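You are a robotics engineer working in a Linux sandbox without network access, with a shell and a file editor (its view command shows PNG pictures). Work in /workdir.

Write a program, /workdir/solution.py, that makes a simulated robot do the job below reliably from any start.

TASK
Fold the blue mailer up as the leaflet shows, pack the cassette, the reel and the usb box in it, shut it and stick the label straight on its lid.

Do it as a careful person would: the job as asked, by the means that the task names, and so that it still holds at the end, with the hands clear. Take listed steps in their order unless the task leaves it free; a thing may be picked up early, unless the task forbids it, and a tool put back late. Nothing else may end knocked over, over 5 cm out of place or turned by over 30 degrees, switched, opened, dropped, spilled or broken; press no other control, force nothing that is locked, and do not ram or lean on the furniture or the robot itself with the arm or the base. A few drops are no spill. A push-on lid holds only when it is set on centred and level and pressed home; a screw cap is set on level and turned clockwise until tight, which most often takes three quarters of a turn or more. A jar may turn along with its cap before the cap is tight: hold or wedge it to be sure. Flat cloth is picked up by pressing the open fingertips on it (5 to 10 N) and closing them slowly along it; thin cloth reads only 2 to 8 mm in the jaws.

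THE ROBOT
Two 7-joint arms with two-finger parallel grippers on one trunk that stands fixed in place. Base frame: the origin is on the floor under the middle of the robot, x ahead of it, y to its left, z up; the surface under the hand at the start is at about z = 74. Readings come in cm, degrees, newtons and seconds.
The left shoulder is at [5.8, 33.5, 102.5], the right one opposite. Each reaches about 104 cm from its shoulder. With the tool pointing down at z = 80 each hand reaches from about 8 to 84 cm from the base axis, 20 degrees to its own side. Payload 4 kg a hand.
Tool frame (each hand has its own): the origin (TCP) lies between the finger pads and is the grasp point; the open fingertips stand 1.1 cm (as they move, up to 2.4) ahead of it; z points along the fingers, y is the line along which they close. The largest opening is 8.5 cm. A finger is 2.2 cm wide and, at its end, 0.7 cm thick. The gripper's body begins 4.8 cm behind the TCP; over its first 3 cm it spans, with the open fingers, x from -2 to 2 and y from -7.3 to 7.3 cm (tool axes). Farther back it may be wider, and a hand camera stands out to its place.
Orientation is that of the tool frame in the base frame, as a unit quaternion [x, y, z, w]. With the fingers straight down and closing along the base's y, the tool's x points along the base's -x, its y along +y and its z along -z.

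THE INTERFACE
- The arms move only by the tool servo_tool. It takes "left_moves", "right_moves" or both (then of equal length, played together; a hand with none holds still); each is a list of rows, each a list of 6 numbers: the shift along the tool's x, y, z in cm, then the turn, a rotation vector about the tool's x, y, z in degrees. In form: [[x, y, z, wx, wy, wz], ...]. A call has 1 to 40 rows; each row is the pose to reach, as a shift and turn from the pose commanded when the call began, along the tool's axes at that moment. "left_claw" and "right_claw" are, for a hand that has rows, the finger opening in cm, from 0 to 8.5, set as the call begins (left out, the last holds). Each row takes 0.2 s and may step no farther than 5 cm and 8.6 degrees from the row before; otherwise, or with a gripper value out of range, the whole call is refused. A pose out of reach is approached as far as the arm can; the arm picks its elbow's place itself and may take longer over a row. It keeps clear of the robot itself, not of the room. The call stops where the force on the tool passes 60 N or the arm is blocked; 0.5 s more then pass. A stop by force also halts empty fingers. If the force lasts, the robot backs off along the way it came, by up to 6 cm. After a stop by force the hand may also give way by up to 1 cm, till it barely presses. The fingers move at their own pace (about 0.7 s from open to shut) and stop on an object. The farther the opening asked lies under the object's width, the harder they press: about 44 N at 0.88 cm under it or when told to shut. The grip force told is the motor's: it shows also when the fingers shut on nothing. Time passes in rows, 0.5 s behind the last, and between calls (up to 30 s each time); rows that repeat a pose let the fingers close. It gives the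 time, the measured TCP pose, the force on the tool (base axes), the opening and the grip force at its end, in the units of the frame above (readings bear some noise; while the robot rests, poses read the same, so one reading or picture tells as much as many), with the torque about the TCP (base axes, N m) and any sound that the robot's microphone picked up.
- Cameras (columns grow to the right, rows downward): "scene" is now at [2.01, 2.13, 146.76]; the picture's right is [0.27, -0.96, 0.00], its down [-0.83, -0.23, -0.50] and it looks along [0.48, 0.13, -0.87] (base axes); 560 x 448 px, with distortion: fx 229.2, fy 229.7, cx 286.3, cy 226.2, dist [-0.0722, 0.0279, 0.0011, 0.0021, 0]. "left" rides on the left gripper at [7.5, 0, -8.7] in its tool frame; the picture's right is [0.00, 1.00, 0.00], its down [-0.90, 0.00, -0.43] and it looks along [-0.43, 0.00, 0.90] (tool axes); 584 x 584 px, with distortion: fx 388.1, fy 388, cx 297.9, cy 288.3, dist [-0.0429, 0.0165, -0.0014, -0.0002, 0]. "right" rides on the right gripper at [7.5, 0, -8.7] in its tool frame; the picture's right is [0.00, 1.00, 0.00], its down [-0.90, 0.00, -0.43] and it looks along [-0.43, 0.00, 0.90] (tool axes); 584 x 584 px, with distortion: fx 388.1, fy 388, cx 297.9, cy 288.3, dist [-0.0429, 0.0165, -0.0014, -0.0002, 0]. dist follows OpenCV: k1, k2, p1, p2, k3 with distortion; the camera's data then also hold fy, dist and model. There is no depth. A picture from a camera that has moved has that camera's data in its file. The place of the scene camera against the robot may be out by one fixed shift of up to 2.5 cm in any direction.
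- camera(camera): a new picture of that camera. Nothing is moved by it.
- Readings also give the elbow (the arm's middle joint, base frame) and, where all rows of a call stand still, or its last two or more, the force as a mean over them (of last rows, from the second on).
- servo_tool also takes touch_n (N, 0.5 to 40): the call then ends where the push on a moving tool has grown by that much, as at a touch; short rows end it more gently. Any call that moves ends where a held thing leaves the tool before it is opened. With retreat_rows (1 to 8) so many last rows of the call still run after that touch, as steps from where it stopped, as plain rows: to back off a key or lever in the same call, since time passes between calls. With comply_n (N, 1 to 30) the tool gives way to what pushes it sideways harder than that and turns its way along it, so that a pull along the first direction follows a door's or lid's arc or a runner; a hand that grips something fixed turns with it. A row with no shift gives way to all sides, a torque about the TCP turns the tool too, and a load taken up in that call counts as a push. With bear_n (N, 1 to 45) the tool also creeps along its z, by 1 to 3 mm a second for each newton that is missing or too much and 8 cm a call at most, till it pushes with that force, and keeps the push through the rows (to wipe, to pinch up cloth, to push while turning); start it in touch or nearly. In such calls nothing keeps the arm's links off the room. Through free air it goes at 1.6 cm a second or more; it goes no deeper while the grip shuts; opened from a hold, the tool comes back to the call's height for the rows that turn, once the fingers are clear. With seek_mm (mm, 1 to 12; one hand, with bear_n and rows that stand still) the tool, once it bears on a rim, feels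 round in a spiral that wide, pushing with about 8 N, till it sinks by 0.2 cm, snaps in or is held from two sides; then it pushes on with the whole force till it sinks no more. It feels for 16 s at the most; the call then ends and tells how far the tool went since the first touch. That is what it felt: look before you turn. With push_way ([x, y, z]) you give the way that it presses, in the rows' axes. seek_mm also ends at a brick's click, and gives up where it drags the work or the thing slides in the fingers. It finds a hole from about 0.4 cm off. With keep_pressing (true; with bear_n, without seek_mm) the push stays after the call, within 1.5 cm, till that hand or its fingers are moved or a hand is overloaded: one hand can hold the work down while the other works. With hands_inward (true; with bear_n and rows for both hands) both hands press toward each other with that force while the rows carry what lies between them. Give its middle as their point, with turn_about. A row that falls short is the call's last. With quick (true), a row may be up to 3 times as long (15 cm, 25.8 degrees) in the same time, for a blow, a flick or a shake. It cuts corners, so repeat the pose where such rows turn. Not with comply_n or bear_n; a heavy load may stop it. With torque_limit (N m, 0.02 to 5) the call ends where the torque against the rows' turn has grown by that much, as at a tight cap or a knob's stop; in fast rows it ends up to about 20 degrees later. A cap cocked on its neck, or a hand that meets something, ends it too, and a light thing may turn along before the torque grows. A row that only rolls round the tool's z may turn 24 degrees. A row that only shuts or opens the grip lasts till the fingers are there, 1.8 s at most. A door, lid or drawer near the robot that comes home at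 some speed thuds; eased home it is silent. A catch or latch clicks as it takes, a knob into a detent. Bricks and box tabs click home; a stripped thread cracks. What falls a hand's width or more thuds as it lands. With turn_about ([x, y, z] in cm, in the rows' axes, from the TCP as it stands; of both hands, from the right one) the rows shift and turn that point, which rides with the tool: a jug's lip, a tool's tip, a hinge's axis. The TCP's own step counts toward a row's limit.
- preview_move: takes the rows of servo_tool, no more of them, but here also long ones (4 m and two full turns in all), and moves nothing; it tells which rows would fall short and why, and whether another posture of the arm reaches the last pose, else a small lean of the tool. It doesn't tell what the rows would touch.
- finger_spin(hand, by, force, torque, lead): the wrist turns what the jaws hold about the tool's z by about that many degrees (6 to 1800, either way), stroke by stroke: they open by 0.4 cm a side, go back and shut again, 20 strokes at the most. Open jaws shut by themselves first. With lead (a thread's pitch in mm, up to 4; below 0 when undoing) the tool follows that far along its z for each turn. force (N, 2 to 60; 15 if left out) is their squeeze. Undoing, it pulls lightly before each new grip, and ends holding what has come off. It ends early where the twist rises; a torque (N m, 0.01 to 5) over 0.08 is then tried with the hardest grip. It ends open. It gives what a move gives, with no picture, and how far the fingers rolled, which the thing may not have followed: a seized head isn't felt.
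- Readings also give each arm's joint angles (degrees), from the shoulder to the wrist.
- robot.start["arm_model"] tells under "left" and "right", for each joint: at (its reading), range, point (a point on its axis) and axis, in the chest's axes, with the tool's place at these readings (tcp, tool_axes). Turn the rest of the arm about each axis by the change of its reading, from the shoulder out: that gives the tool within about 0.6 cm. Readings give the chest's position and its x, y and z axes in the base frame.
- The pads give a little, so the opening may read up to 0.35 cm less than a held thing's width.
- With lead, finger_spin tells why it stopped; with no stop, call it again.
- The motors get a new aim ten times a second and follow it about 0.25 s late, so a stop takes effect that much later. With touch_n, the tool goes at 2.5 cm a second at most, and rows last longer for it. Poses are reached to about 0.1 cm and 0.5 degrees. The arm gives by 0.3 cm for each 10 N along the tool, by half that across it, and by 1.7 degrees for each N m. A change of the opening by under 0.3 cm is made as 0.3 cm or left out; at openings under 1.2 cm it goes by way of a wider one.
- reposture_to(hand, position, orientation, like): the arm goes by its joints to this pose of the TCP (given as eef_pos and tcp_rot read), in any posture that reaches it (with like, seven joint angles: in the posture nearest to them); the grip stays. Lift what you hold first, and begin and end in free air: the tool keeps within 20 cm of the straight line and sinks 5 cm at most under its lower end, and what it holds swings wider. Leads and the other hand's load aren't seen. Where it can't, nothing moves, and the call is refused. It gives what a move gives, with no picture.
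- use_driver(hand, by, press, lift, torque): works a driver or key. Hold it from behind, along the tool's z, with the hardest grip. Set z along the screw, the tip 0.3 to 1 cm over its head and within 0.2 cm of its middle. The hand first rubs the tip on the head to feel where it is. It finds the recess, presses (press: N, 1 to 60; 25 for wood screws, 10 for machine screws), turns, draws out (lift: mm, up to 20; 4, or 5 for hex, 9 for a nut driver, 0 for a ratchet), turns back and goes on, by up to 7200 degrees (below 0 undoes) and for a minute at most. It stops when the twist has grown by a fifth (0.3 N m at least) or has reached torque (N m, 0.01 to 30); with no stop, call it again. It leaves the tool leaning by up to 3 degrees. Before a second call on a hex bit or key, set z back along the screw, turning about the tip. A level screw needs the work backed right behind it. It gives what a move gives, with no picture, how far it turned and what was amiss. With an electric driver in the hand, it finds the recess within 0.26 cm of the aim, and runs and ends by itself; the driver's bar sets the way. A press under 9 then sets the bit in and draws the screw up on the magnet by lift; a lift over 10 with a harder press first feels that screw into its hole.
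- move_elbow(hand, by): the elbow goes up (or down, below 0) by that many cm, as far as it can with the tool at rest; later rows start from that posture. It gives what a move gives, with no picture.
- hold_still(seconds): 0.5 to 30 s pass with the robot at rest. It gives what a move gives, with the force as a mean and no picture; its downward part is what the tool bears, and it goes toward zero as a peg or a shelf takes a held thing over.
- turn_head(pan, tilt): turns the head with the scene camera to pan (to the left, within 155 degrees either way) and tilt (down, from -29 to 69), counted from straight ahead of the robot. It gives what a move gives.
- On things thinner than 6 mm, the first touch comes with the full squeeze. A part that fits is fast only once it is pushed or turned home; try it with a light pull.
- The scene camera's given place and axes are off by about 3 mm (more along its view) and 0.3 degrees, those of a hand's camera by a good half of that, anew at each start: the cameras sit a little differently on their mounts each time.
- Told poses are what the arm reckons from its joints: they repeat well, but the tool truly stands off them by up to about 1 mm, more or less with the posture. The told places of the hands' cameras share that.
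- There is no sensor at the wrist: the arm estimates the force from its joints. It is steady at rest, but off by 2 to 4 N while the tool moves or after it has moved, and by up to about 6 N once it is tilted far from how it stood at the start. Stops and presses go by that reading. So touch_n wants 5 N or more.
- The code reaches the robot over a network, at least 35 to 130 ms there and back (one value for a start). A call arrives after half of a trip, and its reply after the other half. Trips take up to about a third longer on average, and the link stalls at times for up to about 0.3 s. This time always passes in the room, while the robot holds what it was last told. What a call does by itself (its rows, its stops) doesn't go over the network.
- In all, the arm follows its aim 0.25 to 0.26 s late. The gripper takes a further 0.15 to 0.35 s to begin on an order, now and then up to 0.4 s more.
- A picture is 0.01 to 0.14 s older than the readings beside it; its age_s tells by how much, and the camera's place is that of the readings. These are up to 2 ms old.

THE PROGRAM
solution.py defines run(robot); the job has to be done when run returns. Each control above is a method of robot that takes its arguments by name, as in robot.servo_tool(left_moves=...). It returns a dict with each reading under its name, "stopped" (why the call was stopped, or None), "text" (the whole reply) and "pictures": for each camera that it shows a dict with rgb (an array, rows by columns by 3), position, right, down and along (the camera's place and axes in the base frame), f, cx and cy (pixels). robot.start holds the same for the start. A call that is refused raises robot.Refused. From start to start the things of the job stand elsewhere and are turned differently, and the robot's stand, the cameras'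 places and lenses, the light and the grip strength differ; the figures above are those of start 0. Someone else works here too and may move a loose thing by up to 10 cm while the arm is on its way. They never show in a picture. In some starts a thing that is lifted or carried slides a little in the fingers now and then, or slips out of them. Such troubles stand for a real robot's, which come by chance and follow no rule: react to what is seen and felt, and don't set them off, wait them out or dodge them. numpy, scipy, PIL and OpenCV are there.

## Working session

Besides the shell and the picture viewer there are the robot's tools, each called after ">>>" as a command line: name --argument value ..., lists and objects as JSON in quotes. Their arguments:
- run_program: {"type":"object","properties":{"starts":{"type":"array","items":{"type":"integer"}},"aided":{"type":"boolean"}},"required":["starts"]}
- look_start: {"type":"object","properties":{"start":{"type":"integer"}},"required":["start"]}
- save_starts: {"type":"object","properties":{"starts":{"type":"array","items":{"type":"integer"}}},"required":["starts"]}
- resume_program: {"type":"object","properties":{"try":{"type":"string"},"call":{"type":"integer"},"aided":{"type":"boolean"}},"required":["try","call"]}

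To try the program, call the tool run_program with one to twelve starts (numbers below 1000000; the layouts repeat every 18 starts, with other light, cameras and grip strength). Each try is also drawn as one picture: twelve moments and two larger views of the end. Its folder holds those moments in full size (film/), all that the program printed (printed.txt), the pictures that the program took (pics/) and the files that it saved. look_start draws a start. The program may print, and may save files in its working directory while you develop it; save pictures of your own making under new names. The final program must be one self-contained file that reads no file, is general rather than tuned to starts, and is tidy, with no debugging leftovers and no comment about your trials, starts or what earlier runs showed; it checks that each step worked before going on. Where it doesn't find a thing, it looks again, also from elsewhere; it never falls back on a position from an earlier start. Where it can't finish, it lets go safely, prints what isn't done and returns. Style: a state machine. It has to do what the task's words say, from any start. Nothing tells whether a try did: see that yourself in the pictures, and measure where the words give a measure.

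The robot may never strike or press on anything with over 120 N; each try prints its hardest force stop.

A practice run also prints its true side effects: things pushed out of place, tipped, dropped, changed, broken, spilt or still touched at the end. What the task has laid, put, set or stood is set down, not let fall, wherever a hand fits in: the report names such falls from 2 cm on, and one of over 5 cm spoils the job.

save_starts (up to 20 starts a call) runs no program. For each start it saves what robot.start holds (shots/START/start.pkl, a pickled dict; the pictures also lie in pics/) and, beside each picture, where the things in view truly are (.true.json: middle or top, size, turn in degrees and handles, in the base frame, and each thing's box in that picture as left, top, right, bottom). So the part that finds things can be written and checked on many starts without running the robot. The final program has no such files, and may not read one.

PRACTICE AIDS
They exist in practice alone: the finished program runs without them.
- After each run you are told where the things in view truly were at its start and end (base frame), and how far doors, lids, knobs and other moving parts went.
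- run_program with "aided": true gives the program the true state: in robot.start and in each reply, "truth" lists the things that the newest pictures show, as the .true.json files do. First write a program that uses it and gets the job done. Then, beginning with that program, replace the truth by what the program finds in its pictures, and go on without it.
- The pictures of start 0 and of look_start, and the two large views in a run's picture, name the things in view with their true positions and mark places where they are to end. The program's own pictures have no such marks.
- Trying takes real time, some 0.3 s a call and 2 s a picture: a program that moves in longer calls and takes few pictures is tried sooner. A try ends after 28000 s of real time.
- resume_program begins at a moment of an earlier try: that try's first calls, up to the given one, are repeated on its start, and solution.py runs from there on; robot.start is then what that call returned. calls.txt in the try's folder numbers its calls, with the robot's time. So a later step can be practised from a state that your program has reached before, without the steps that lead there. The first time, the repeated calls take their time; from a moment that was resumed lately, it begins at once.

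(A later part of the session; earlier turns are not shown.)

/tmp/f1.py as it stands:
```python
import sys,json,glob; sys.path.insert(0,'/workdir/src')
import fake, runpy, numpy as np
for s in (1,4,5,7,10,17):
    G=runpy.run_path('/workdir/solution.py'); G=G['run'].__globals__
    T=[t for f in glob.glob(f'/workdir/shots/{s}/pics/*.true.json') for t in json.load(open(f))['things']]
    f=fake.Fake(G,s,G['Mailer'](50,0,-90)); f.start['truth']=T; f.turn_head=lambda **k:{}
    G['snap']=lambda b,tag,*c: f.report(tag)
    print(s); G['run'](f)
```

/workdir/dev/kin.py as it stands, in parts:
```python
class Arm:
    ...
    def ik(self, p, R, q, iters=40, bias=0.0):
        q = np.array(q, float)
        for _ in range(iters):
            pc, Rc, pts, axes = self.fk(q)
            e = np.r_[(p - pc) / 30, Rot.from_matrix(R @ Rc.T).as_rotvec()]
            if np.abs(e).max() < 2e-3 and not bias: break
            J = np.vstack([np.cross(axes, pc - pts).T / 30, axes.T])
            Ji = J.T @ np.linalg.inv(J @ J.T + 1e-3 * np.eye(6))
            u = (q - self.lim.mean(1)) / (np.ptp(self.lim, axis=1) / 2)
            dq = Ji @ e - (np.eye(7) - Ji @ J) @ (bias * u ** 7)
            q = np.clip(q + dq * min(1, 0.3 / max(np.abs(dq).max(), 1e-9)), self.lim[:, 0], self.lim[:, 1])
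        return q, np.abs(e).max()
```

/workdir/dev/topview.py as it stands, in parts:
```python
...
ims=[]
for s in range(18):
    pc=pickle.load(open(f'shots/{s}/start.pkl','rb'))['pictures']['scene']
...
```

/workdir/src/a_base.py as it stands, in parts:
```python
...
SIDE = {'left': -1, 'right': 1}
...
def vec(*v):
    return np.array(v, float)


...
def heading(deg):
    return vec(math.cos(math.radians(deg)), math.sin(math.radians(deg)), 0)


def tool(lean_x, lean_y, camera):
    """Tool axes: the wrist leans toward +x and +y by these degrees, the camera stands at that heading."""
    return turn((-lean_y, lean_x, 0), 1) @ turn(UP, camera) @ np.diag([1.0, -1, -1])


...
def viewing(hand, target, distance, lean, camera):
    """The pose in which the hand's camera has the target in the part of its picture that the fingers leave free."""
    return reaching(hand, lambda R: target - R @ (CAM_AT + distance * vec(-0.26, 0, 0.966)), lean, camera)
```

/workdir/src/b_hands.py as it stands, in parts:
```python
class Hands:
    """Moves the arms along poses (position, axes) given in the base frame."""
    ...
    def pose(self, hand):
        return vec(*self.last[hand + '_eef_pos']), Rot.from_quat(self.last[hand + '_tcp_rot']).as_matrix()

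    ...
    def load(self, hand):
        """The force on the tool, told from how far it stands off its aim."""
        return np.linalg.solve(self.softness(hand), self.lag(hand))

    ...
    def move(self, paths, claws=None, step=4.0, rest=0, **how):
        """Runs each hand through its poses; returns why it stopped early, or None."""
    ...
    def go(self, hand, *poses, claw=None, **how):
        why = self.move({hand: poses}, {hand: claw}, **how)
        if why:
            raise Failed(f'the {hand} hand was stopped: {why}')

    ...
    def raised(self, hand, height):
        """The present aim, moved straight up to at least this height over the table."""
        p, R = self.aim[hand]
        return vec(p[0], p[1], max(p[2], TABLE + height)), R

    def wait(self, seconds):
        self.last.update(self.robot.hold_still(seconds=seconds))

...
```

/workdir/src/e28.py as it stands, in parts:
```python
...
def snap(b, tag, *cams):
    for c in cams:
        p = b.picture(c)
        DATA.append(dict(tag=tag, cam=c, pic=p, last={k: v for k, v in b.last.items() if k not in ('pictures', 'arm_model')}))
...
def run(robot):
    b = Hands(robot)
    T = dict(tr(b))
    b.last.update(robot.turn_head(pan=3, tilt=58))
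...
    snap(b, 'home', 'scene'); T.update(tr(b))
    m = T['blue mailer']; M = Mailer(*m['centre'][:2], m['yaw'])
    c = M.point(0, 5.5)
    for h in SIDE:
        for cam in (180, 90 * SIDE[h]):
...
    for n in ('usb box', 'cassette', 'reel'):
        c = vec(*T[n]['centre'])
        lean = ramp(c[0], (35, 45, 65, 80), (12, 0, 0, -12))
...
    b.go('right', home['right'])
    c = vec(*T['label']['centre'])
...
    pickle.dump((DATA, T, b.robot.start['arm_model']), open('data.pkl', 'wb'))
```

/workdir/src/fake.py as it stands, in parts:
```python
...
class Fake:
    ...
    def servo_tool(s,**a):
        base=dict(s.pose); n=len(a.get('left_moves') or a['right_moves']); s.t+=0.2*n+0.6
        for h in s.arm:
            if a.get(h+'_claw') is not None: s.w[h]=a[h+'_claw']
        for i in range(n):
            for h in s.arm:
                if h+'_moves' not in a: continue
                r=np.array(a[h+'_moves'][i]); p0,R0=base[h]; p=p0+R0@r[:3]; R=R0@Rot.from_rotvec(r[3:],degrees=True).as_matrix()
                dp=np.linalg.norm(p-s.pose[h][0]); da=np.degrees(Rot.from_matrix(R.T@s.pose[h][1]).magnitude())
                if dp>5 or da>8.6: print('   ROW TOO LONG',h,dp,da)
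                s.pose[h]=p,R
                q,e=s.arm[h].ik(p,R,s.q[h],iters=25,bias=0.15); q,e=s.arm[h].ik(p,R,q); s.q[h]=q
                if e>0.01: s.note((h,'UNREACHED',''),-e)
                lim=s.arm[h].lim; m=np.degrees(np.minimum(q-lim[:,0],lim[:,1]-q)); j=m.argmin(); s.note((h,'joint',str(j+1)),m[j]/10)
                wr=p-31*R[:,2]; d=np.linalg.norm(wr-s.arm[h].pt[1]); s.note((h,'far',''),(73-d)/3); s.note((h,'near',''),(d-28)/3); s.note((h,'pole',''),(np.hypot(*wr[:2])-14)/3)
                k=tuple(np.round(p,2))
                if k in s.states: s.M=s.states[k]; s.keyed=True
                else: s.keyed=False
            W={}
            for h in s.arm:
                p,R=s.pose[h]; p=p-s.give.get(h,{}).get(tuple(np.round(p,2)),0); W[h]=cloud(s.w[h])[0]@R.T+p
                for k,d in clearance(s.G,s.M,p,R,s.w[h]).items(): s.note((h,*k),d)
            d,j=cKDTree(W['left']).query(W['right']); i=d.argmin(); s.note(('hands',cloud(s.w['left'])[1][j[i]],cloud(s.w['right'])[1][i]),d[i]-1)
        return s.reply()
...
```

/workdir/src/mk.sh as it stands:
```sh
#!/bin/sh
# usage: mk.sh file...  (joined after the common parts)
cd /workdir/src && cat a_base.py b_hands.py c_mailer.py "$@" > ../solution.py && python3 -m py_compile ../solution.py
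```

```bash
cd /workdir/src; python3 - <<'E'
s=open('e28.py').read()
s=s.replace("viewing(h, c + 4 * heading(cam), 40, lean, cam)","viewing(h, c, 35, (-6, -6 * SIDE[h]), cam)").replace("vec(45, -35 * SIDE[h], 112)","vec(42, -33 * SIDE[h], 108)")
s=s.replace("b.go(h, (p, R), rest=1)","print(h, cam, b.move({h: [(p, R)]}, rest=1), b.last[h + '_joint angles'])").replace("b.raised(h, 34)","b.raised(h, 32)").replace("b.raised('left', 36)","b.raised('left', 33)").replace("b.raised('right', 36)","b.raised('right', 33)")
open('e28.py','w').write(s)
E
cat e28.py | tail -22; ./mk.sh x_dev.py e28.py; cd /tmp; sed -i 's/for s in range(18)/for s in (1,4,5,7,10,17)/' f1.py; time python3 f1.py
```

```text
    b = Hands(robot)
    T = dict(tr(b))
    b.last.update(robot.turn_head(pan=3, tilt=58))
    home = {h: (vec(42, -33 * SIDE[h], 108), tool(0, 0, 180)) for h in SIDE}
    b.both([b.raised('left', 33), home['left']], [b.raised('right', 33), home['right']], (0, 0), rest=1)
    snap(b, 'home', 'scene'); T.update(tr(b))
    m = T['blue mailer']; M = Mailer(*m['centre'][:2], m['yaw'])
    c = M.point(0, 5.5)
    for h in SIDE:
        for cam in (180, 90 * SIDE[h]):
            lean = -6 * heading(cam)[:2] * (1 if cam == 180 else 0.5)
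            p, R = viewing(h, c, 35, (-6, -6 * SIDE[h]), cam)
            print(h, cam, b.move({h: [(p, R)]}, rest=1), b.last[h + '_joint angles']); snap(b, 'blank', h); T.update(tr(b))
        b.go(h, b.raised(h, 32), home[h])
    for n in ('usb box', 'cassette', 'reel'):
        c = vec(*T[n]['centre'])
        lean = ramp(c[0], (35, 45, 65, 80), (12, 0, 0, -12))
        b.go('right', viewing('right', c, 26, (0, 0), 180), rest=1); snap(b, n, 'right')
    b.go('right', home['right'])
    c = vec(*T['label']['centre'])
    b.go('left', viewing('left', c, 34, (0, -8), 180), rest=1); snap(b, 'label', 'left')
    pickle.dump((DATA, T, b.robot.start['arm_model']), open('data.pkl', 'wb'))
1
left 180 None [21.0, 45.0, -60.0, 72.0, 42.0, 76.0, 102.0]
left -90 None [36.0, 38.0, -28.0, 67.0, 20.0, 70.0, 28.0]
right 180 None [78.0, 49.0, 106.0, 107.0, -55.0, 89.0, -145.0]
right 90 None [60.0, 78.0, 133.0, 95.0, -72.0, 117.0, -175.0]
18 blank: r:UNREACHED/ -0.8[14.1,-5.1,22.6], r:joint/6 0.0[14.9,-5.8,22.5], r:joint/7 0.0[15.0,-5.9,22.5]
24 usb box: r:UNREACHED/ -0.9[14.1,-5.1,29.6], r:joint/7 0.2
4
left 180 None [2.0, 38.0, -72.0, 92.0, 42.0, 70.0, 99.0]
left -90 None [17.0, 29.0, -42.0, 88.0, 23.0, 63.0, 27.0]
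right 180 None [89.0, 56.0, 109.0, 103.0, -61.0, 95.0, -159.0]
right 90 None [72.0, 78.0, 132.0, 87.0, -76.0, 117.0, -175.0]
17 blank: r:UNREACHED/ -1.2[3.9,-8.1,22.6], r:joint/6 0.0[5.0,-9.2,22.4], r:joint/7 0.0[5.2,-9.3,22.4]
24 usb box: r:UNREACHED/ -1.3[3.9,-8.1,29.6]
5
left 180 None [7.0, 51.0, -65.0, 65.0, 47.0, 80.0, 118.0]
left -90 None [21.0, 43.0, -31.0, 59.0, 21.0, 74.0, 43.0]
right 180 None [65.0, 57.0, 94.0, 78.0, -66.0, 95.0, -164.0]
right 90 None [60.0, 72.0, 116.0, 72.0, -87.0, 115.0, -175.0]
18 blank: r:UNREACHED/ -1.4[4.8,7.4,22.6], r:joint/7 0.0[6.1,6.1,22.4]
24 usb box: r:UNREACHED/ -1.5[4.8,7.4,29.6], r:joint/6 0.0[4.8,7.4,26.1]
7
left 180 None [-0.0, 49.0, -69.0, 73.0, 47.0, 79.0, 116.0]
left -90 None [14.0, 40.0, -36.0, 68.0, 23.0, 71.0, 43.0]
right 180 None [-0.0, 49.0, -69.0, 73.0, 47.0, 78.0, 116.0]
right 90 None [13.0, 40.0, -36.0, 68.0, 23.0, 71.0, 43.0]
10
left 180 None [19.0, 46.0, -60.0, 70.0, 43.0, 77.0, 105.0]
left -90 None [33.0, 40.0, -28.0, 64.0, 20.0, 72.0, 31.0]
right 180 None [75.0, 50.0, 103.0, 102.0, -57.0, 90.0, -148.0]
right 90 None [60.0, 77.0, 130.0, 91.0, -76.0, 117.0, -175.0]
18 blank: r:UNREACHED/ -0.9[13.1,-2.4,22.6], r:joint/6 0.0[13.9,-3.2,22.5], r:joint/7 0.0[14.0,-3.3,22.4]
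24 usb box: r:UNREACHED/ -1.0[13.1,-2.4,29.6]
17
left 180 None [14.0, 49.0, -62.0, 66.0, 45.0, 79.0, 112.0]
left -90 None [27.0, 42.0, -29.0, 60.0, 20.0, 73.0, 38.0]
right 180 None [-16.0, 46.0, -79.0, 86.0, 48.0, 76.0, 116.0]
right 90 None [-3.0, 34.0, -47.0, 82.0, 25.0, 66.0, 44.0]
real	0m31.793s
user	0m31.370s
sys	0m0.286s
```

```bash
cd /workdir; python3 - <<'E'
import pickle,numpy as np
for s in range(18):
    st=pickle.load(open(f'shots/{s}/start.pkl','rb'))
    print(s,np.round(st['left_joint angles']).astype(int),np.round(st['left_elbow']),np.round(st['right_joint angles']).astype(int),np.round(st['right_elbow']), st['right_tcp_rot'])
print(st['arm_model']['right']['range'])
E
```

```text
0 [-26  20 -65  88  19  84 140] [ 18.  40. 142.] [ -7  32 -44  81  23  75 142] [ 28. -37. 138.] [-0.001, 1.0, 0.0, 0.0]
1 [ 23  39 -22  49  14  94 141] [ 30.  23. 135.] [  40   24   76   85  -24   89 -144] [ 20. -23. 141.] [-0.001, 1.0, 0.0, 0.001]
2 [  2  33 -33  79  18  74 144] [ 28.  33. 138.] [-25  40 -55  79  32  78 149] [ 30. -45. 135.] [0.0, 1.0, 0.0, 0.0]
3 [  8  20 -31  79  10  83 142] [ 20.  32. 142.] [-51  33 -89  88  33  91 144] [ 19. -51. 138.] [-0.002, 1.0, -0.001, 0.0]
4 [  3  20 -35  84  12  79 142] [ 20.  33. 142.] [  27   38   69   78  -35   87 -141] [ 30. -22. 135.] [0.0, 1.0, 0.0, 0.0]
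5 [  7  35 -33  71  18  80 141] [ 30.  31. 137.] [  28   23   54   88  -19   78 -152] [ 21. -26. 141.] [0.0, 1.0, -0.001, 0.001]
6 [ -1  33 -41  73  21  82 141] [ 29.  34. 138.] [-24  31 -64  79  28  87 142] [ 25. -42. 139.] [0.0, 1.0, 0.001, 0.001]
7 [  9  18 -25  84   8  79 145] [ 19.  32. 142.] [-26  32 -65  83  29  83 141] [ 25. -43. 138.] [0.0, 1.0, 0.0, 0.001]
8 [ -3  21 -23  82   8  79 160] [ 21.  34. 142.] [-25  33 -66  82  30  85 140] [ 26. -43. 138.] [0.0, 1.0, 0.0, 0.001]
9 [  2  34 -35  78  19  74 142] [ 29.  33. 138.] [-35  34 -77  85  34  87 139] [ 24. -47. 138.] [-0.001, 1.0, 0.001, 0.0]
10 [ 13  36 -31  60  18  88 140] [ 30.  28. 137.] [  12   32   54   76  -26   84 -140] [ 29. -29. 138.] [0.0, 1.0, 0.0, 0.0]
11 [ 14  23 -25  82  10  78 141] [ 22.  30. 141.] [  27   24   54   95  -20   72 -149] [ 22. -26. 141.] [0.0, 1.0, 0.001, 0.0]
12 [  7  23 -34  84  13  77 138] [ 22.  32. 141.] [-18  33 -56  85  28  77 140] [ 27. -41. 138.] [-0.001, 1.0, 0.001, 0.0]
13 [ 16  21 -23  75   8  86 142] [ 21.  29. 142.] [-34  39 -62  84  35  78 150] [ 27. -48. 135.] [-0.001, 1.0, 0.0, 0.0]
14 [  8  20 -31  80  10  83 142] [ 20.  32. 142.] [-37  36 -80  87  36  86 137] [ 25. -48. 137.] [-0.002, 1.0, -0.001, 0.001]
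15 [ 20  28 -23  82  11  72 136] [ 24.  27. 140.] [  47   24   78   91  -24   84 -147] [ 19. -21. 140.] [0.0, 1.0, 0.0, 0.0]
16 [  5  18 -30  84   9  80 144] [ 19.  32. 143.] [-34  34 -76  84  34  87 138] [ 25. -47. 138.] [0.0, 1.0, 0.0, 0.001]
17 [ -2  21 -43  80  14  84 139] [ 21.  34. 142.] [-42  38 -84  91  38  86 136] [ 24. -51. 136.] [0.0, 1.0, 0.0, 0.0]
[[-175.0, 175.0], [-126.0, 126.0], [-175.0, 175.0], [2.0, 145.0], [-175.0, 175.0], [-117.0, 117.0], [-175.0, 175.0]]
```

```bash
cd /workdir/src; python3 - <<'E'
s=open('b_hands.py').read()
s=s.replace('''    def wait(self, seconds):''','''    def unwind(self, hand):
        """Rolls a wrist that is wound the wrong way round to the middle of its range."""
        if self.last[hand + '_joint angles'][6] < -100:
            rows = [[0, 0, 0, 0, 0, -20 * SIDE[hand] * k] for k in range(1, 10)]
            self.last.update(self.robot.servo_tool(**{hand + '_moves': rows}))
            self.aim[hand] = self.pose(hand)

    def wait(self, seconds):''')
open('b_hands.py','w').write(s)
s=open('e28.py').read()
s=s.replace("tool(0, 0, 180)) for h in SIDE}","tool(0, 0, 130 * SIDE[h])) for h in SIDE}\n    for h in SIDE: b.unwind(h)\n    print(b.last['right_joint angles'])").replace("snap(b, 'home', 'scene')","print(b.last['left_joint angles'], b.last['right_joint angles']); snap(b, 'home', 'scene')").replace("26, (0, 0), 180)","26, (0, 0), 135)").replace("(0, -8), 180)","(0, -8), -135)")
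open('e28.py','w').write(s)
s=open('fake.py').read()
s=s.replace("if dp>5 or da>8.6:","if dp>5 or da>(24 if not any(r[:5]) else 8.6):")
open('fake.py','w').write(s)
s=open('../dev/kin.py').read()
s=s.replace("(bias * u ** 7)","(bias * (u ** 7 + np.array([0, 0, 0.1 * (q[2] + 0.2), 0, 0, 0, 0])))")
open('../dev/kin.py','w').write(s)
E
./mk.sh x_dev.py e28.py; cd /tmp; sed -i 's/(1,4,5,7,10,17)/(1,10,17)/' f1.py; time python3 f1.py
```

```text
1
[-18.0, 14.0, -9.0, 84.0, 2.0, 83.0, 9.0]
[-19.0, 8.0, -21.0, 92.0, 3.0, 80.0, 127.0] [-17.0, 8.0, -20.0, 92.0, 3.0, 80.0, 127.0]
left 180 None [35.0, 35.0, -27.0, 73.0, 18.0, 67.0, 117.0]
left -90 None [46.0, 36.0, -7.0, 67.0, 5.0, 69.0, 37.0]
right 180 None [-21.0, 20.0, -56.0, 104.0, 18.0, 57.0, 138.0]
right 90 None [13.0, 15.0, -13.0, 101.0, 0.0, 56.0, 64.0]
10
[-28.0, 27.0, -16.0, 74.0, 8.0, 79.0, 12.0]
[-19.0, 8.0, -22.0, 92.0, 3.0, 80.0, 127.0] [-19.0, 8.0, -21.0, 92.0, 3.0, 80.0, 127.0]
left 180 None [32.0, 37.0, -29.0, 70.0, 19.0, 69.0, 120.0]
left -90 None [43.0, 37.0, -7.0, 65.0, 5.0, 70.0, 40.0]
right 180 None [-17.0, 24.0, -55.0, 99.0, 21.0, 59.0, 136.0]
right 90 None [14.0, 18.0, -12.0, 96.0, 1.0, 58.0, 64.0]
17
[-41.9, 37.9, -84.3, 90.8, 37.8, 85.9, 135.8]
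[-21.0, 8.0, -24.0, 92.0, 3.0, 80.0, 126.0] [-33.0, 10.0, -39.0, 92.0, 6.0, 81.0, 123.0]
left 180 None [24.0, 40.0, -33.0, 67.0, 22.0, 71.0, 125.0]
left -90 None [37.0, 40.0, -8.0, 61.0, 5.0, 72.0, 47.0]
right 180 None [-7.0, 33.0, -51.0, 87.0, 26.0, 65.0, 133.0]
right 90 None [18.0, 27.0, -11.0, 83.0, 3.0, 62.0, 62.0]
real	0m18.163s
user	0m18.071s
sys	0m0.248s
```

>>> run_program --starts '[18,19,20,21,22,23,24,25,26,27,28,29]' --aided true

```text
start 18: the program ran to its end; ended at 32 s after 22 calls; force stops 0; side effects: none; picture: runs/045_start18/film.png
truly, at the start (base frame, cm): blue mailer middle [36.4, 7.8, 74.1], turned -84.0 degrees; cassette middle [72.3, -25.6, 74.8], turned -89.0 degrees; blue mailer inside top [36.7, 7.9, 74.3], turned -84.0 degrees; reel middle [40.7, -22.5, 74.8], turned 64.0 degrees; usb box middle [55.3, -14.8, 74.8], turned 44.0 degrees; label middle [41.5, 45.1, 81.5], turned -111.0 degrees; blue mailer right inner wall middle [38.5, -11.8, 74.1], turned to 0.0 degrees (shut 90.0, open 0.0); blue mailer right wall top middle [38.1, -8.3, 74.1], turned to 0.0 degrees (shut 90.0, open 0.0); blue mailer right back ear middle [46.3, -2.7, 74.1], turned to 0.0 degrees (shut 90.0, open 0.0); blue mailer left lid wing middle [52.8, 20.3, 74.1], turned to 0.0 degrees (shut 90.0, open 0.0); blue mailer left back ear middle [43.8, 20.2, 74.1], turned to 0.0 degrees (shut 90.0, open 0.0); blue mailer right lid wing middle [55.1, -0.8, 74.1], turned to 0.0 degrees (shut 90.0, open 0.0); blue mailer right outer wall middle [37.7, -4.7, 74.1], turned to -0.0 degrees (shut 90.0, open 0.0); blue mailer lid middle [53.9, 9.7, 74.1], turned to -0.0 degrees (shut 90.0, open 0.0); blue mailer back wall middle [45.2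, 8.8, 74.1], turned to -0.0 degrees (shut 90.0, open 0.0); blue mailer left outer wall middle [35.0, 20.4, 74.1], turned to -0.0 degrees (shut 90.0, open 0.0)
truly, at the end (base frame, cm): blue mailer middle [36.4, 7.8, 74.1], turned -84.0 degrees; cassette middle [72.3, -25.6, 74.8], turned -89.0 degrees; blue mailer inside top [36.7, 7.9, 74.3], turned -84.0 degrees; reel middle [40.7, -22.5, 74.8], turned 64.0 degrees; usb box middle [55.3, -14.8, 74.8], turned 44.0 degrees; label middle [41.5, 45.1, 81.5], turned -111.0 degrees; label feeder middle [45.0, 43.8, 77.7], turned -111.0 degrees; leaflet middle [64.3, 48.5, 87.3], turned -91.0 degrees; blue mailer left inner wall middle [34.2, 27.4, 74.1], turned to 0.0 degrees (shut 90.0, open 0.0); blue mailer left wall top middle [34.6, 23.9, 74.1], turned to 0.0 degrees (shut 90.0, open 0.0); blue mailer left back ear middle [43.8, 20.2, 74.1], turned to 0.0 degrees (shut 90.0, open 0.0); blue mailer left outer wall middle [35.0, 20.4, 74.1], turned to -0.0 degrees (shut 90.0, open 0.0); blue mailer left lid wing middle [52.8, 20.3, 74.1], turned to 0.0 degrees (shut 90.0, open 0.0); blue mailer right inner wall middle [38.5, -11.8, 74.1], turned to 0.0 degrees (shut 90.0, open 0.0); blue mailer left front ear middle [26.4, 18.3, 74.1], turned to -0.0 degrees (shut 90.0, open 0.0); blue mailer right wall top middle [38.1, -8.3, 74.1], turned to 0.0 degrees (shut 90.0, open 0.0)
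truly, parts that move: blue mailer right inner wall turns from 90 (shut) to 0 (open) degrees: 0 at the start, 0 to 0 on the way, 0 at the end; blue mailer right wall top turns from 90 (shut) to 0 (open) degrees: 0 at the start, 0 to 0 on the way, 0 at the end; blue mailer right back ear turns from 90 (shut) to 0 (open) degrees: 0 at the start, 0 to 0 on the way, 0 at the end; blue mailer left lid wing turns from 90 (shut) to 0 (open) degrees: 0 at the start, 0 to 0 on the way, 0 at the end; blue mailer left back ear turns from 90 (shut) to 0 (open) degrees: 0 at the start, 0 to 0 on the way, 0 at the end; blue mailer right lid wing turns from 90 (shut) to 0 (open) degrees: 0 at the start, 0 to 0 on the way, 0 at the end; blue mailer right outer wall turns from 90 (shut) to 0 (open) degrees: -0 at the start, -0 to -0 on the way, -0 at the end; blue mailer lid turns from 90 (shut) to 0 (open) degrees: -0 at the start, -0 to -0 on the way, -0 at the end
[-10.3, 31.8, -46.2, 83.2, 23.2, 74.8, 142.5]
[-15.9, 7.5, -18.1, 92.6, 2.4, 80.1, 127.6] [-31.8, 9.3, -37.1, 92.0, 5.5, 80.5, 124.0]
left 180 None [3.5, 11.5, -35.1, 108.5, 6.7, 53.9, 138.8]
left -90 None [17.5, 12.5, -20.1, 104.8, 3.9, 55.2, 51.1]
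right 180 None [21.0, 30.9, -48.2, 87.9, 28.1, 64.6, 105.5]
right 90 None [34.3, 28.1, -25.7, 83.7, 14.8, 62.9, 27.8]

start 19: the program ran to its end; ended at 39 s after 23 calls; force stops 0; side effects: none; picture: runs/045_start19/film.png
truly, at the start (base frame, cm): blue mailer middle [48.9, -8.1, 74.2], turned 163.0 degrees; cassette middle [38.9, -42.5, 74.8], turned 170.0 degrees; blue mailer inside top [48.8, -8.5, 74.3], turned 163.0 degrees; reel middle [70.9, -36.7, 74.8], turned -152.0 degrees; usb box middle [59.0, -37.1, 74.8], turned -112.0 degrees; label middle [37.2, 26.6, 81.5], turned -89.0 degrees; blue mailer tuck flap middle [41.1, -32.9, 74.1], turned to 0.0 degrees (shut 90.0, open 0.0); blue mailer left lid wing middle [53.8, -28.1, 74.2], turned to -0.0 degrees (shut 90.0, open 0.0); blue mailer right front ear middle [40.5, 3.7, 74.2], turned to -0.0 degrees (shut 90.0, open 0.0); blue mailer right outer wall middle [36.9, -4.3, 74.2], turned to 0.0 degrees (shut 90.0, open 0.0); blue mailer right wall top middle [33.4, -3.3, 74.2], turned to -0.0 degrees (shut 90.0, open 0.0); blue mailer lid middle [43.6, -24.9, 74.2], turned to -0.0 degrees (shut 90.0, open 0.0); blue mailer right inner wall middle [30.1, -2.2, 74.2], turned to -0.0 degrees (shut 90.0, open 0.0); blue mailer front wall middle [51.5, 0.4, 74.2], turned to -0.0 degrees (shut 90.0, open 0.0); blue mailer right back ear middle [35.3, -13.0, 74.2], turned to -0.0 degrees (shut 90.0, open 0.0); blue mailer left back ear middle [57.3, -19.9, 74.2], turned to -0.0 degrees (shut 90.0, open 0.0)
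truly, at the end (base frame, cm): blue mailer middle [48.9, -8.1, 74.2], turned 163.0 degrees; cassette middle [38.9, -42.5, 74.8], turned 170.0 degrees; blue mailer inside top [48.8, -8.5, 74.3], turned 163.0 degrees; reel middle [70.9, -36.7, 74.8], turned -152.0 degrees; usb box middle [59.0, -37.1, 74.8], turned -112.0 degrees; label middle [37.2, 26.6, 81.5], turned -89.0 degrees; label feeder middle [41.0, 26.7, 77.7], turned -89.0 degrees; blue mailer tuck flap middle [41.1, -32.9, 74.1], turned to 0.0 degrees (shut 90.0, open 0.0); blue mailer lid middle [43.6, -24.9, 74.2], turned to -0.0 degrees (shut 90.0, open 0.0); blue mailer left lid wing middle [53.8, -28.1, 74.2], turned to -0.0 degrees (shut 90.0, open 0.0); blue mailer right front ear middle [40.5, 3.7, 74.2], turned to -0.0 degrees (shut 90.0, open 0.0); blue mailer right lid wing middle [33.5, -21.8, 74.2], turned to -0.0 degrees (shut 90.0, open 0.0); leaflet middle [63.1, 36.7, 87.3], turned -92.0 degrees; blue mailer back wall middle [46.2, -16.6, 74.2], turned to -0.0 degrees (shut 90.0, open 0.0); blue mailer left back ear middle [57.3, -19.9, 74.2], turned to -0.0 degrees (shut 90.0, open 0.0); blue mailer right back ear middle [35.3, -13.0, 74.2], turned to -0.0 degrees (shut 90.0, open 0.0)
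truly, parts that move: blue mailer tuck flap turns from 90 (shut) to 0 (open) degrees: 0 at the start, 0 to 0 on the way, 0 at the end; blue mailer left lid wing turns from 90 (shut) to 0 (open) degrees: -0 at the start, -0 to -0 on the way, -0 at the end; blue mailer right front ear turns from 90 (shut) to 0 (open) degrees: -0 at the start, -0 to -0 on the way, -0 at the end; blue mailer right outer wall turns from 90 (shut) to 0 (open) degrees: 0 at the start, 0 to 0 on the way, 0 at the end; blue mailer right wall top turns from 90 (shut) to 0 (open) degrees: -0 at the start, -0 to -0 on the way, -0 at the end; blue mailer lid turns from 90 (shut) to 0 (open) degrees: -0 at the start, -0 to -0 on the way, -0 at the end; blue mailer right inner wall turns from 90 (shut) to 0 (open) degrees: -0 at the start, -0 to -0 on the way, -0 at the end; blue mailer front wall turns from 90 (shut) to 0 (open) degrees: -0 at the start, -0 to -0 on the way, -0 at the end
[-52.1, 43.5, -83.2, 88.4, 43.2, 86.4, -31.6]
[12.2, 6.7, 14.0, 93.3, -1.4, 80.3, 132.0] [-52.3, 45.3, -107.3, 91.5, 44.0, 101.0, 78.4]
left 180 None [46.9, 32.6, -5.4, 73.8, 4.2, 65.1, 127.3]
left -90 None [57.5, 35.7, 14.8, 68.1, -9.3, 68.8, 46.6]
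right 180 None [-27.8, 55.7, -104.6, 104.0, 58.6, 86.9, 97.7]
right 90 None [-26.9, 40.6, -85.9, 99.9, 44.9, 71.8, 22.2]

start 20: the program ran to its end; ended at 33 s after 22 calls; force stops 0; side effects: none; picture: runs/045_start20/film.png
truly, at the start (base frame, cm): blue mailer middle [49.4, -2.5, 74.2], turned 10.0 degrees; cassette middle [34.5, -24.1, 74.8], turned -128.0 degrees; blue mailer inside top [49.3, -2.1, 74.3], turned 10.0 degrees; reel middle [50.5, -21.8, 74.8], turned -19.0 degrees; usb box middle [64.8, -27.2, 74.8], turned 18.0 degrees; label middle [34.9, 37.6, 81.5], turned -86.0 degrees; blue mailer right lid wing middle [56.9, 16.7, 74.2], turned to -0.0 degrees (shut 90.0, open 0.0); blue mailer lid middle [46.4, 14.9, 74.2], turned to -0.0 degrees (shut 90.0, open 0.0); blue mailer back wall middle [47.9, 6.3, 74.2], turned to -0.0 degrees (shut 90.0, open 0.0); blue mailer right back ear middle [59.3, 8.0, 74.2], turned to -0.0 degrees (shut 90.0, open 0.0); blue mailer tuck flap middle [45.0, 23.1, 74.1], turned to 0.0 degrees (shut 90.0, open 0.0); blue mailer left lid wing middle [36.0, 13.1, 74.2], turned to -0.0 degrees (shut 90.0, open 0.0); blue mailer right outer wall middle [61.8, -0.4, 74.2], turned to 0.0 degrees (shut 90.0, open 0.0); blue mailer left back ear middle [36.6, 4.2, 74.2], turned to -0.0 degrees (shut 90.0, open 0.0); blue mailer right wall top middle [65.3, 0.2, 74.2], turned to -0.0 degrees (shut 90.0, open 0.0); blue mailer right inner wall middle [68.8, 0.8, 74.2], turned to -0.0 degrees (shut 90.0, open 0.0)
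truly, at the end (base frame, cm): blue mailer middle [49.4, -2.5, 74.2], turned 10.0 degrees; cassette middle [34.5, -24.1, 74.8], turned -128.0 degrees; blue mailer inside top [49.3, -2.1, 74.3], turned 10.0 degrees; reel middle [50.5, -21.8, 74.8], turned -19.0 degrees; usb box middle [64.8, -27.2, 74.8], turned 18.0 degrees; label middle [34.9, 37.6, 81.5], turned -86.0 degrees; label feeder middle [38.7, 37.9, 77.7], turned -86.0 degrees; blue mailer tuck flap middle [45.0, 23.1, 74.1], turned to 0.0 degrees (shut 90.0, open 0.0); leaflet middle [59.5, 46.1, 87.3], turned -80.0 degrees; blue mailer left lid wing middle [36.0, 13.1, 74.2], turned to -0.0 degrees (shut 90.0, open 0.0); blue mailer lid middle [46.4, 14.9, 74.2], turned to -0.0 degrees (shut 90.0, open 0.0); blue mailer left front ear middle [39.5, -13.1, 74.2], turned to -0.0 degrees (shut 90.0, open 0.0); blue mailer front wall middle [50.9, -11.3, 74.2], turned to -0.0 degrees (shut 90.0, open 0.0); blue mailer right lid wing middle [56.9, 16.7, 74.2], turned to -0.0 degrees (shut 90.0, open 0.0); blue mailer left back ear middle [36.6, 4.2, 74.2], turned to -0.0 degrees (shut 90.0, open 0.0); blue mailer back wall middle [47.9, 6.3, 74.2], turned to -0.0 degrees (shut 90.0, open 0.0)
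truly, parts that move: blue mailer right lid wing turns from 90 (shut) to 0 (open) degrees: -0 at the start, -0 to -0 on the way, -0 at the end; blue mailer lid turns from 90 (shut) to 0 (open) degrees: -0 at the start, -0 to -0 on the way, -0 at the end; blue mailer back wall turns from 90 (shut) to 0 (open) degrees: -0 at the start, -0 to -0 on the way, -0 at the end; blue mailer right back ear turns from 90 (shut) to 0 (open) degrees: -0 at the start, -0 to -0 on the way, -0 at the end; blue mailer tuck flap turns from 90 (shut) to 0 (open) degrees: 0 at the start, 0 to 0 on the way, 0 at the end; blue mailer left lid wing turns from 90 (shut) to 0 (open) degrees: -0 at the start, -0 to -0 on the way, -0 at the end; blue mailer right outer wall turns from 90 (shut) to 0 (open) degrees: 0 at the start, 0 to 0 on the way, 0 at the end; blue mailer left back ear turns from 90 (shut) to 0 (open) degrees: -0 at the start, -0 to -0 on the way, -0 at the end
[-29.0, 22.2, -71.3, 87.4, 21.0, 85.4, 137.4]
[-23.2, 8.5, -26.6, 92.0, 3.6, 80.5, 126.2] [-47.8, 13.8, -59.4, 91.6, 11.8, 81.4, 117.3]
left 180 None [6.2, 24.6, -40.9, 93.9, 18.0, 59.5, 128.7]
left -90 None [21.6, 23.2, -19.4, 90.0, 7.7, 59.6, 47.7]
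right 180 None [5.4, 36.4, -60.1, 86.6, 35.7, 68.1, 109.9]
right 90 None [18.8, 31.3, -36.2, 81.7, 20.5, 65.0, 32.9]

start 21: the program ran to its end; ended at 33 s after 22 calls; force stops 0; side effects: none; picture: runs/045_start21/film.png
truly, at the start (base frame, cm): blue mailer middle [53.5, -6.8, 74.1], turned -53.0 degrees; cassette middle [76.1, -18.6, 74.8], turned 150.0 degrees; blue mailer inside top [53.8, -6.6, 74.3], turned -53.0 degrees; reel middle [47.6, -31.1, 74.8], turned -171.0 degrees; usb box middle [57.2, -29.8, 74.8], turned -128.0 degrees; label middle [41.1, 36.1, 81.5], turned -69.0 degrees; blue mailer left back ear middle [53.6, 7.6, 74.1], turned to 0.0 degrees (shut 90.0, open 0.0); blue mailer left lid wing middle [61.2, 12.3, 74.1], turned to 0.0 degrees (shut 90.0, open 0.0); blue mailer back wall middle [60.6, -1.5, 74.1], turned to -0.0 degrees (shut 90.0, open 0.0); blue mailer lid middle [67.6, 3.8, 74.1], turned to -0.0 degrees (shut 90.0, open 0.0); blue mailer left outer wall middle [45.9, 3.3, 74.1], turned to -0.0 degrees (shut 90.0, open 0.0); blue mailer left wall top middle [43.8, 6.1, 74.1], turned to 0.0 degrees (shut 90.0, open 0.0); blue mailer left inner wall middle [41.6, 8.9, 74.1], turned to 0.0 degrees (shut 90.0, open 0.0); blue mailer tuck flap middle [74.3, 8.8, 74.1], turned to -0.0 degrees (shut 90.0, open 0.0); blue mailer right front ear middle [53.4, -21.3, 74.1], turned to -0.0 degrees (shut 90.0, open 0.0); blue mailer left front ear middle [39.6, -2.9, 74.1], turned to -0.0 degrees (shut 90.0, open 0.0)
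truly, at the end (base frame, cm): blue mailer middle [53.5, -6.8, 74.1], turned -53.0 degrees; cassette middle [76.1, -18.6, 74.8], turned 150.0 degrees; blue mailer inside top [53.8, -6.6, 74.3], turned -53.0 degrees; reel middle [47.6, -31.1, 74.8], turned -171.0 degrees; usb box middle [57.2, -29.8, 74.8], turned -128.0 degrees; label middle [41.1, 36.1, 81.5], turned -69.0 degrees; label feeder middle [44.6, 37.4, 77.7], turned -69.0 degrees; blue mailer right front ear middle [53.4, -21.3, 74.1], turned to -0.0 degrees (shut 90.0, open 0.0); blue mailer left inner wall middle [41.6, 8.9, 74.1], turned to 0.0 degrees (shut 90.0, open 0.0); leaflet middle [67.4, 48.4, 87.3], turned -86.0 degrees; blue mailer front wall middle [46.4, -12.1, 74.1], turned to 0.0 degrees (shut 90.0, open 0.0); blue mailer left wall top middle [43.8, 6.1, 74.1], turned to 0.0 degrees (shut 90.0, open 0.0); blue mailer left back ear middle [53.6, 7.6, 74.1], turned to 0.0 degrees (shut 90.0, open 0.0); blue mailer right outer wall middle [61.0, -16.9, 74.1], turned to -0.0 degrees (shut 90.0, open 0.0); blue mailer right wall top middle [63.2, -19.8, 74.1], turned to 0.0 degrees (shut 90.0, open 0.0); blue mailer left lid wing middle [61.2, 12.3, 74.1], turned to 0.0 degrees (shut 90.0, open 0.0)
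truly, parts that move: blue mailer left back ear turns from 90 (shut) to 0 (open) degrees: 0 at the start, 0 to 0 on the way, 0 at the end; blue mailer left lid wing turns from 90 (shut) to 0 (open) degrees: 0 at the start, 0 to 0 on the way, 0 at the end; blue mailer back wall turns from 90 (shut) to 0 (open) degrees: -0 at the start, -0 to -0 on the way, -0 at the end; blue mailer lid turns from 90 (shut) to 0 (open) degrees: -0 at the start, -0 to -0 on the way, -0 at the end; blue mailer left outer wall turns from 90 (shut) to 0 (open) degrees: -0 at the start, -0 to -0 on the way, -0 at the end; blue mailer left wall top turns from 90 (shut) to 0 (open) degrees: 0 at the start, 0 to 0 on the way, 0 at the end; blue mailer left inner wall turns from 90 (shut) to 0 (open) degrees: 0 at the start, 0 to 0 on the way, 0 at the end; blue mailer tuck flap turns from 90 (shut) to 0 (open) degrees: -0 at the start, -0 to -0 on the way, -0 at the end
[-45.8, 39.1, -88.0, 93.2, 39.2, 86.3, 135.2]
[-23.3, 8.3, -26.8, 92.2, 3.6, 80.3, 126.3] [-56.7, 24.1, -81.8, 91.2, 24.0, 85.7, 103.9]
left 180 None [15.2, 39.3, -37.7, 69.5, 24.1, 70.1, 128.7]
left -90 None [26.7, 38.7, -16.7, 63.6, 10.0, 71.0, 48.4]
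right 180 None [-6.1, 47.3, -71.2, 77.5, 46.7, 77.2, 117.8]
right 90 None [2.9, 40.9, -50.8, 72.6, 32.1, 72.0, 38.2]

start 22: the program ran to its end; ended at 38 s after 23 calls; force stops 0; side effects: none; picture: runs/045_start22/film.png
truly, at the start (base frame, cm): blue mailer middle [47.2, 1.5, 74.2], turned 148.0 degrees; cassette middle [32.6, -36.0, 74.8], turned 127.0 degrees; blue mailer inside top [47.0, 1.1, 74.3], turned 148.0 degrees; reel middle [57.0, -28.0, 74.8], turned -131.0 degrees; usb box middle [68.3, -29.3, 74.8], turned 171.0 degrees; label middle [39.3, 27.7, 81.5], turned -85.0 degrees; blue mailer front wall middle [51.9, 9.0, 74.2], turned to -0.0 degrees (shut 90.0, open 0.0); blue mailer left lid wing middle [46.9, -19.1, 74.2], turned to -0.0 degrees (shut 90.0, open 0.0); blue mailer right front ear middle [42.0, 15.0, 74.2], turned to -0.0 degrees (shut 90.0, open 0.0); label feeder middle [43.1, 28.0, 77.7], turned -85.0 degrees; blue mailer left front ear middle [61.6, 2.9, 74.2], turned to -0.0 degrees (shut 90.0, open 0.0); blue mailer right outer wall middle [36.5, 8.1, 74.2], turned to 0.0 degrees (shut 90.0, open 0.0); blue mailer left back ear middle [52.4, -12.0, 74.2], turned to -0.0 degrees (shut 90.0, open 0.0); blue mailer tuck flap middle [33.5, -20.6, 74.1], turned to 0.0 degrees (shut 90.0, open 0.0); blue mailer left outer wall middle [57.9, -5.1, 74.2], turned to 0.0 degrees (shut 90.0, open 0.0); leaflet middle [61.4, 37.8, 87.3], turned -92.0 degrees
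truly, at the end (base frame, cm): blue mailer middle [47.2, 1.5, 74.2], turned 148.0 degrees; cassette middle [32.6, -36.0, 74.8], turned 127.0 degrees; blue mailer inside top [47.0, 1.1, 74.3], turned 148.0 degrees; reel middle [57.0, -28.0, 74.8], turned -131.0 degrees; usb box middle [68.3, -29.3, 74.8], turned 171.0 degrees; label middle [39.3, 27.7, 81.5], turned -85.0 degrees; label feeder middle [43.1, 28.0, 77.7], turned -85.0 degrees; blue mailer right front ear middle [42.0, 15.0, 74.2], turned to -0.0 degrees (shut 90.0, open 0.0); blue mailer right inner wall middle [30.4, 11.9, 74.2], turned to -0.0 degrees (shut 90.0, open 0.0); blue mailer right wall top middle [33.4, 10.0, 74.2], turned to -0.0 degrees (shut 90.0, open 0.0); blue mailer right outer wall middle [36.5, 8.1, 74.2], turned to 0.0 degrees (shut 90.0, open 0.0); leaflet middle [61.4, 37.8, 87.3], turned -92.0 degrees; blue mailer front wall middle [51.9, 9.0, 74.2], turned to -0.0 degrees (shut 90.0, open 0.0); blue mailer left lid wing middle [46.9, -19.1, 74.2], turned to -0.0 degrees (shut 90.0, open 0.0); blue mailer tuck flap middle [33.5, -20.6, 74.1], turned to 0.0 degrees (shut 90.0, open 0.0); blue mailer lid middle [37.9, -13.5, 74.2], turned to -0.0 degrees (shut 90.0, open 0.0)
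truly, parts that move: blue mailer front wall turns from 90 (shut) to 0 (open) degrees: -0 at the start, -0 to -0 on the way, -0 at the end; blue mailer left lid wing turns from 90 (shut) to 0 (open) degrees: -0 at the start, -0 to -0 on the way, -0 at the end; blue mailer right front ear turns from 90 (shut) to 0 (open) degrees: -0 at the start, -0 to -0 on the way, -0 at the end; blue mailer left front ear turns from 90 (shut) to 0 (open) degrees: -0 at the start, -0 to -0 on the way, -0 at the end; blue mailer right outer wall turns from 90 (shut) to 0 (open) degrees: 0 at the start, 0 to 0 on the way, 0 at the end; blue mailer left back ear turns from 90 (shut) to 0 (open) degrees: -0 at the start, -0 to -0 on the way, -0 at the end; blue mailer tuck flap turns from 90 (shut) to 0 (open) degrees: 0 at the start, 0 to 0 on the way, 0 at the end; blue mailer left outer wall turns from 90 (shut) to 0 (open) degrees: 0 at the start, 0 to 0 on the way, 0 at the end
[-40.0, 36.9, -62.3, 88.2, 33.3, 75.1, -26.2]
[-20.8, 7.9, -23.9, 92.4, 3.3, 80.2, 126.6] [-51.8, 45.6, -107.3, 91.5, 44.3, 101.4, 78.7]
left 180 None [17.1, 25.4, -40.0, 92.6, 20.1, 60.2, 117.8]
left -90 None [31.7, 24.3, -18.7, 88.3, 9.3, 60.4, 37.6]
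right 180 None [-10.5, 52.9, -97.8, 99.4, 58.0, 84.8, 88.2]
right 90 None [-7.5, 38.9, -77.8, 95.3, 43.6, 71.1, 12.4]

start 23: the program ran to its end; ended at 41 s after 23 calls; force stops 0; side effects: none; picture: runs/045_start23/film.png
truly, at the start (base frame, cm): blue mailer middle [54.8, -6.3, 74.2], turned -65.0 degrees; cassette middle [42.6, -36.1, 74.8], turned 32.0 degrees; blue mailer inside top [55.1, -6.1, 74.3], turned -65.0 degrees; reel middle [75.8, -31.2, 74.8], turned 153.0 degrees; usb box middle [67.6, -42.3, 74.8], turned 164.0 degrees; label middle [44.6, 27.4, 81.5], turned -71.0 degrees; blue mailer left front ear middle [42.0, 0.4, 74.2], turned to -0.0 degrees (shut 90.0, open 0.0); blue mailer left wall top middle [47.9, 8.4, 74.2], turned to 0.0 degrees (shut 90.0, open 0.0); blue mailer left outer wall middle [49.4, 5.1, 74.2], turned to -0.0 degrees (shut 90.0, open 0.0); blue mailer left inner wall middle [46.4, 11.6, 74.2], turned to 0.0 degrees (shut 90.0, open 0.0); blue mailer front wall middle [46.8, -10.0, 74.2], turned to -0.0 degrees (shut 90.0, open 0.0); blue mailer right inner wall middle [63.2, -24.1, 74.2], turned to 0.0 degrees (shut 90.0, open 0.0); blue mailer left back ear middle [57.8, 7.9, 74.2], turned to -0.0 degrees (shut 90.0, open 0.0); blue mailer right wall top middle [61.7, -20.9, 74.2], turned to 0.0 degrees (shut 90.0, open 0.0); label feeder middle [48.2, 28.6, 77.7], turned -71.0 degrees; blue mailer right front ear middle [51.7, -20.4, 74.2], turned to -0.0 degrees (shut 90.0, open 0.0)
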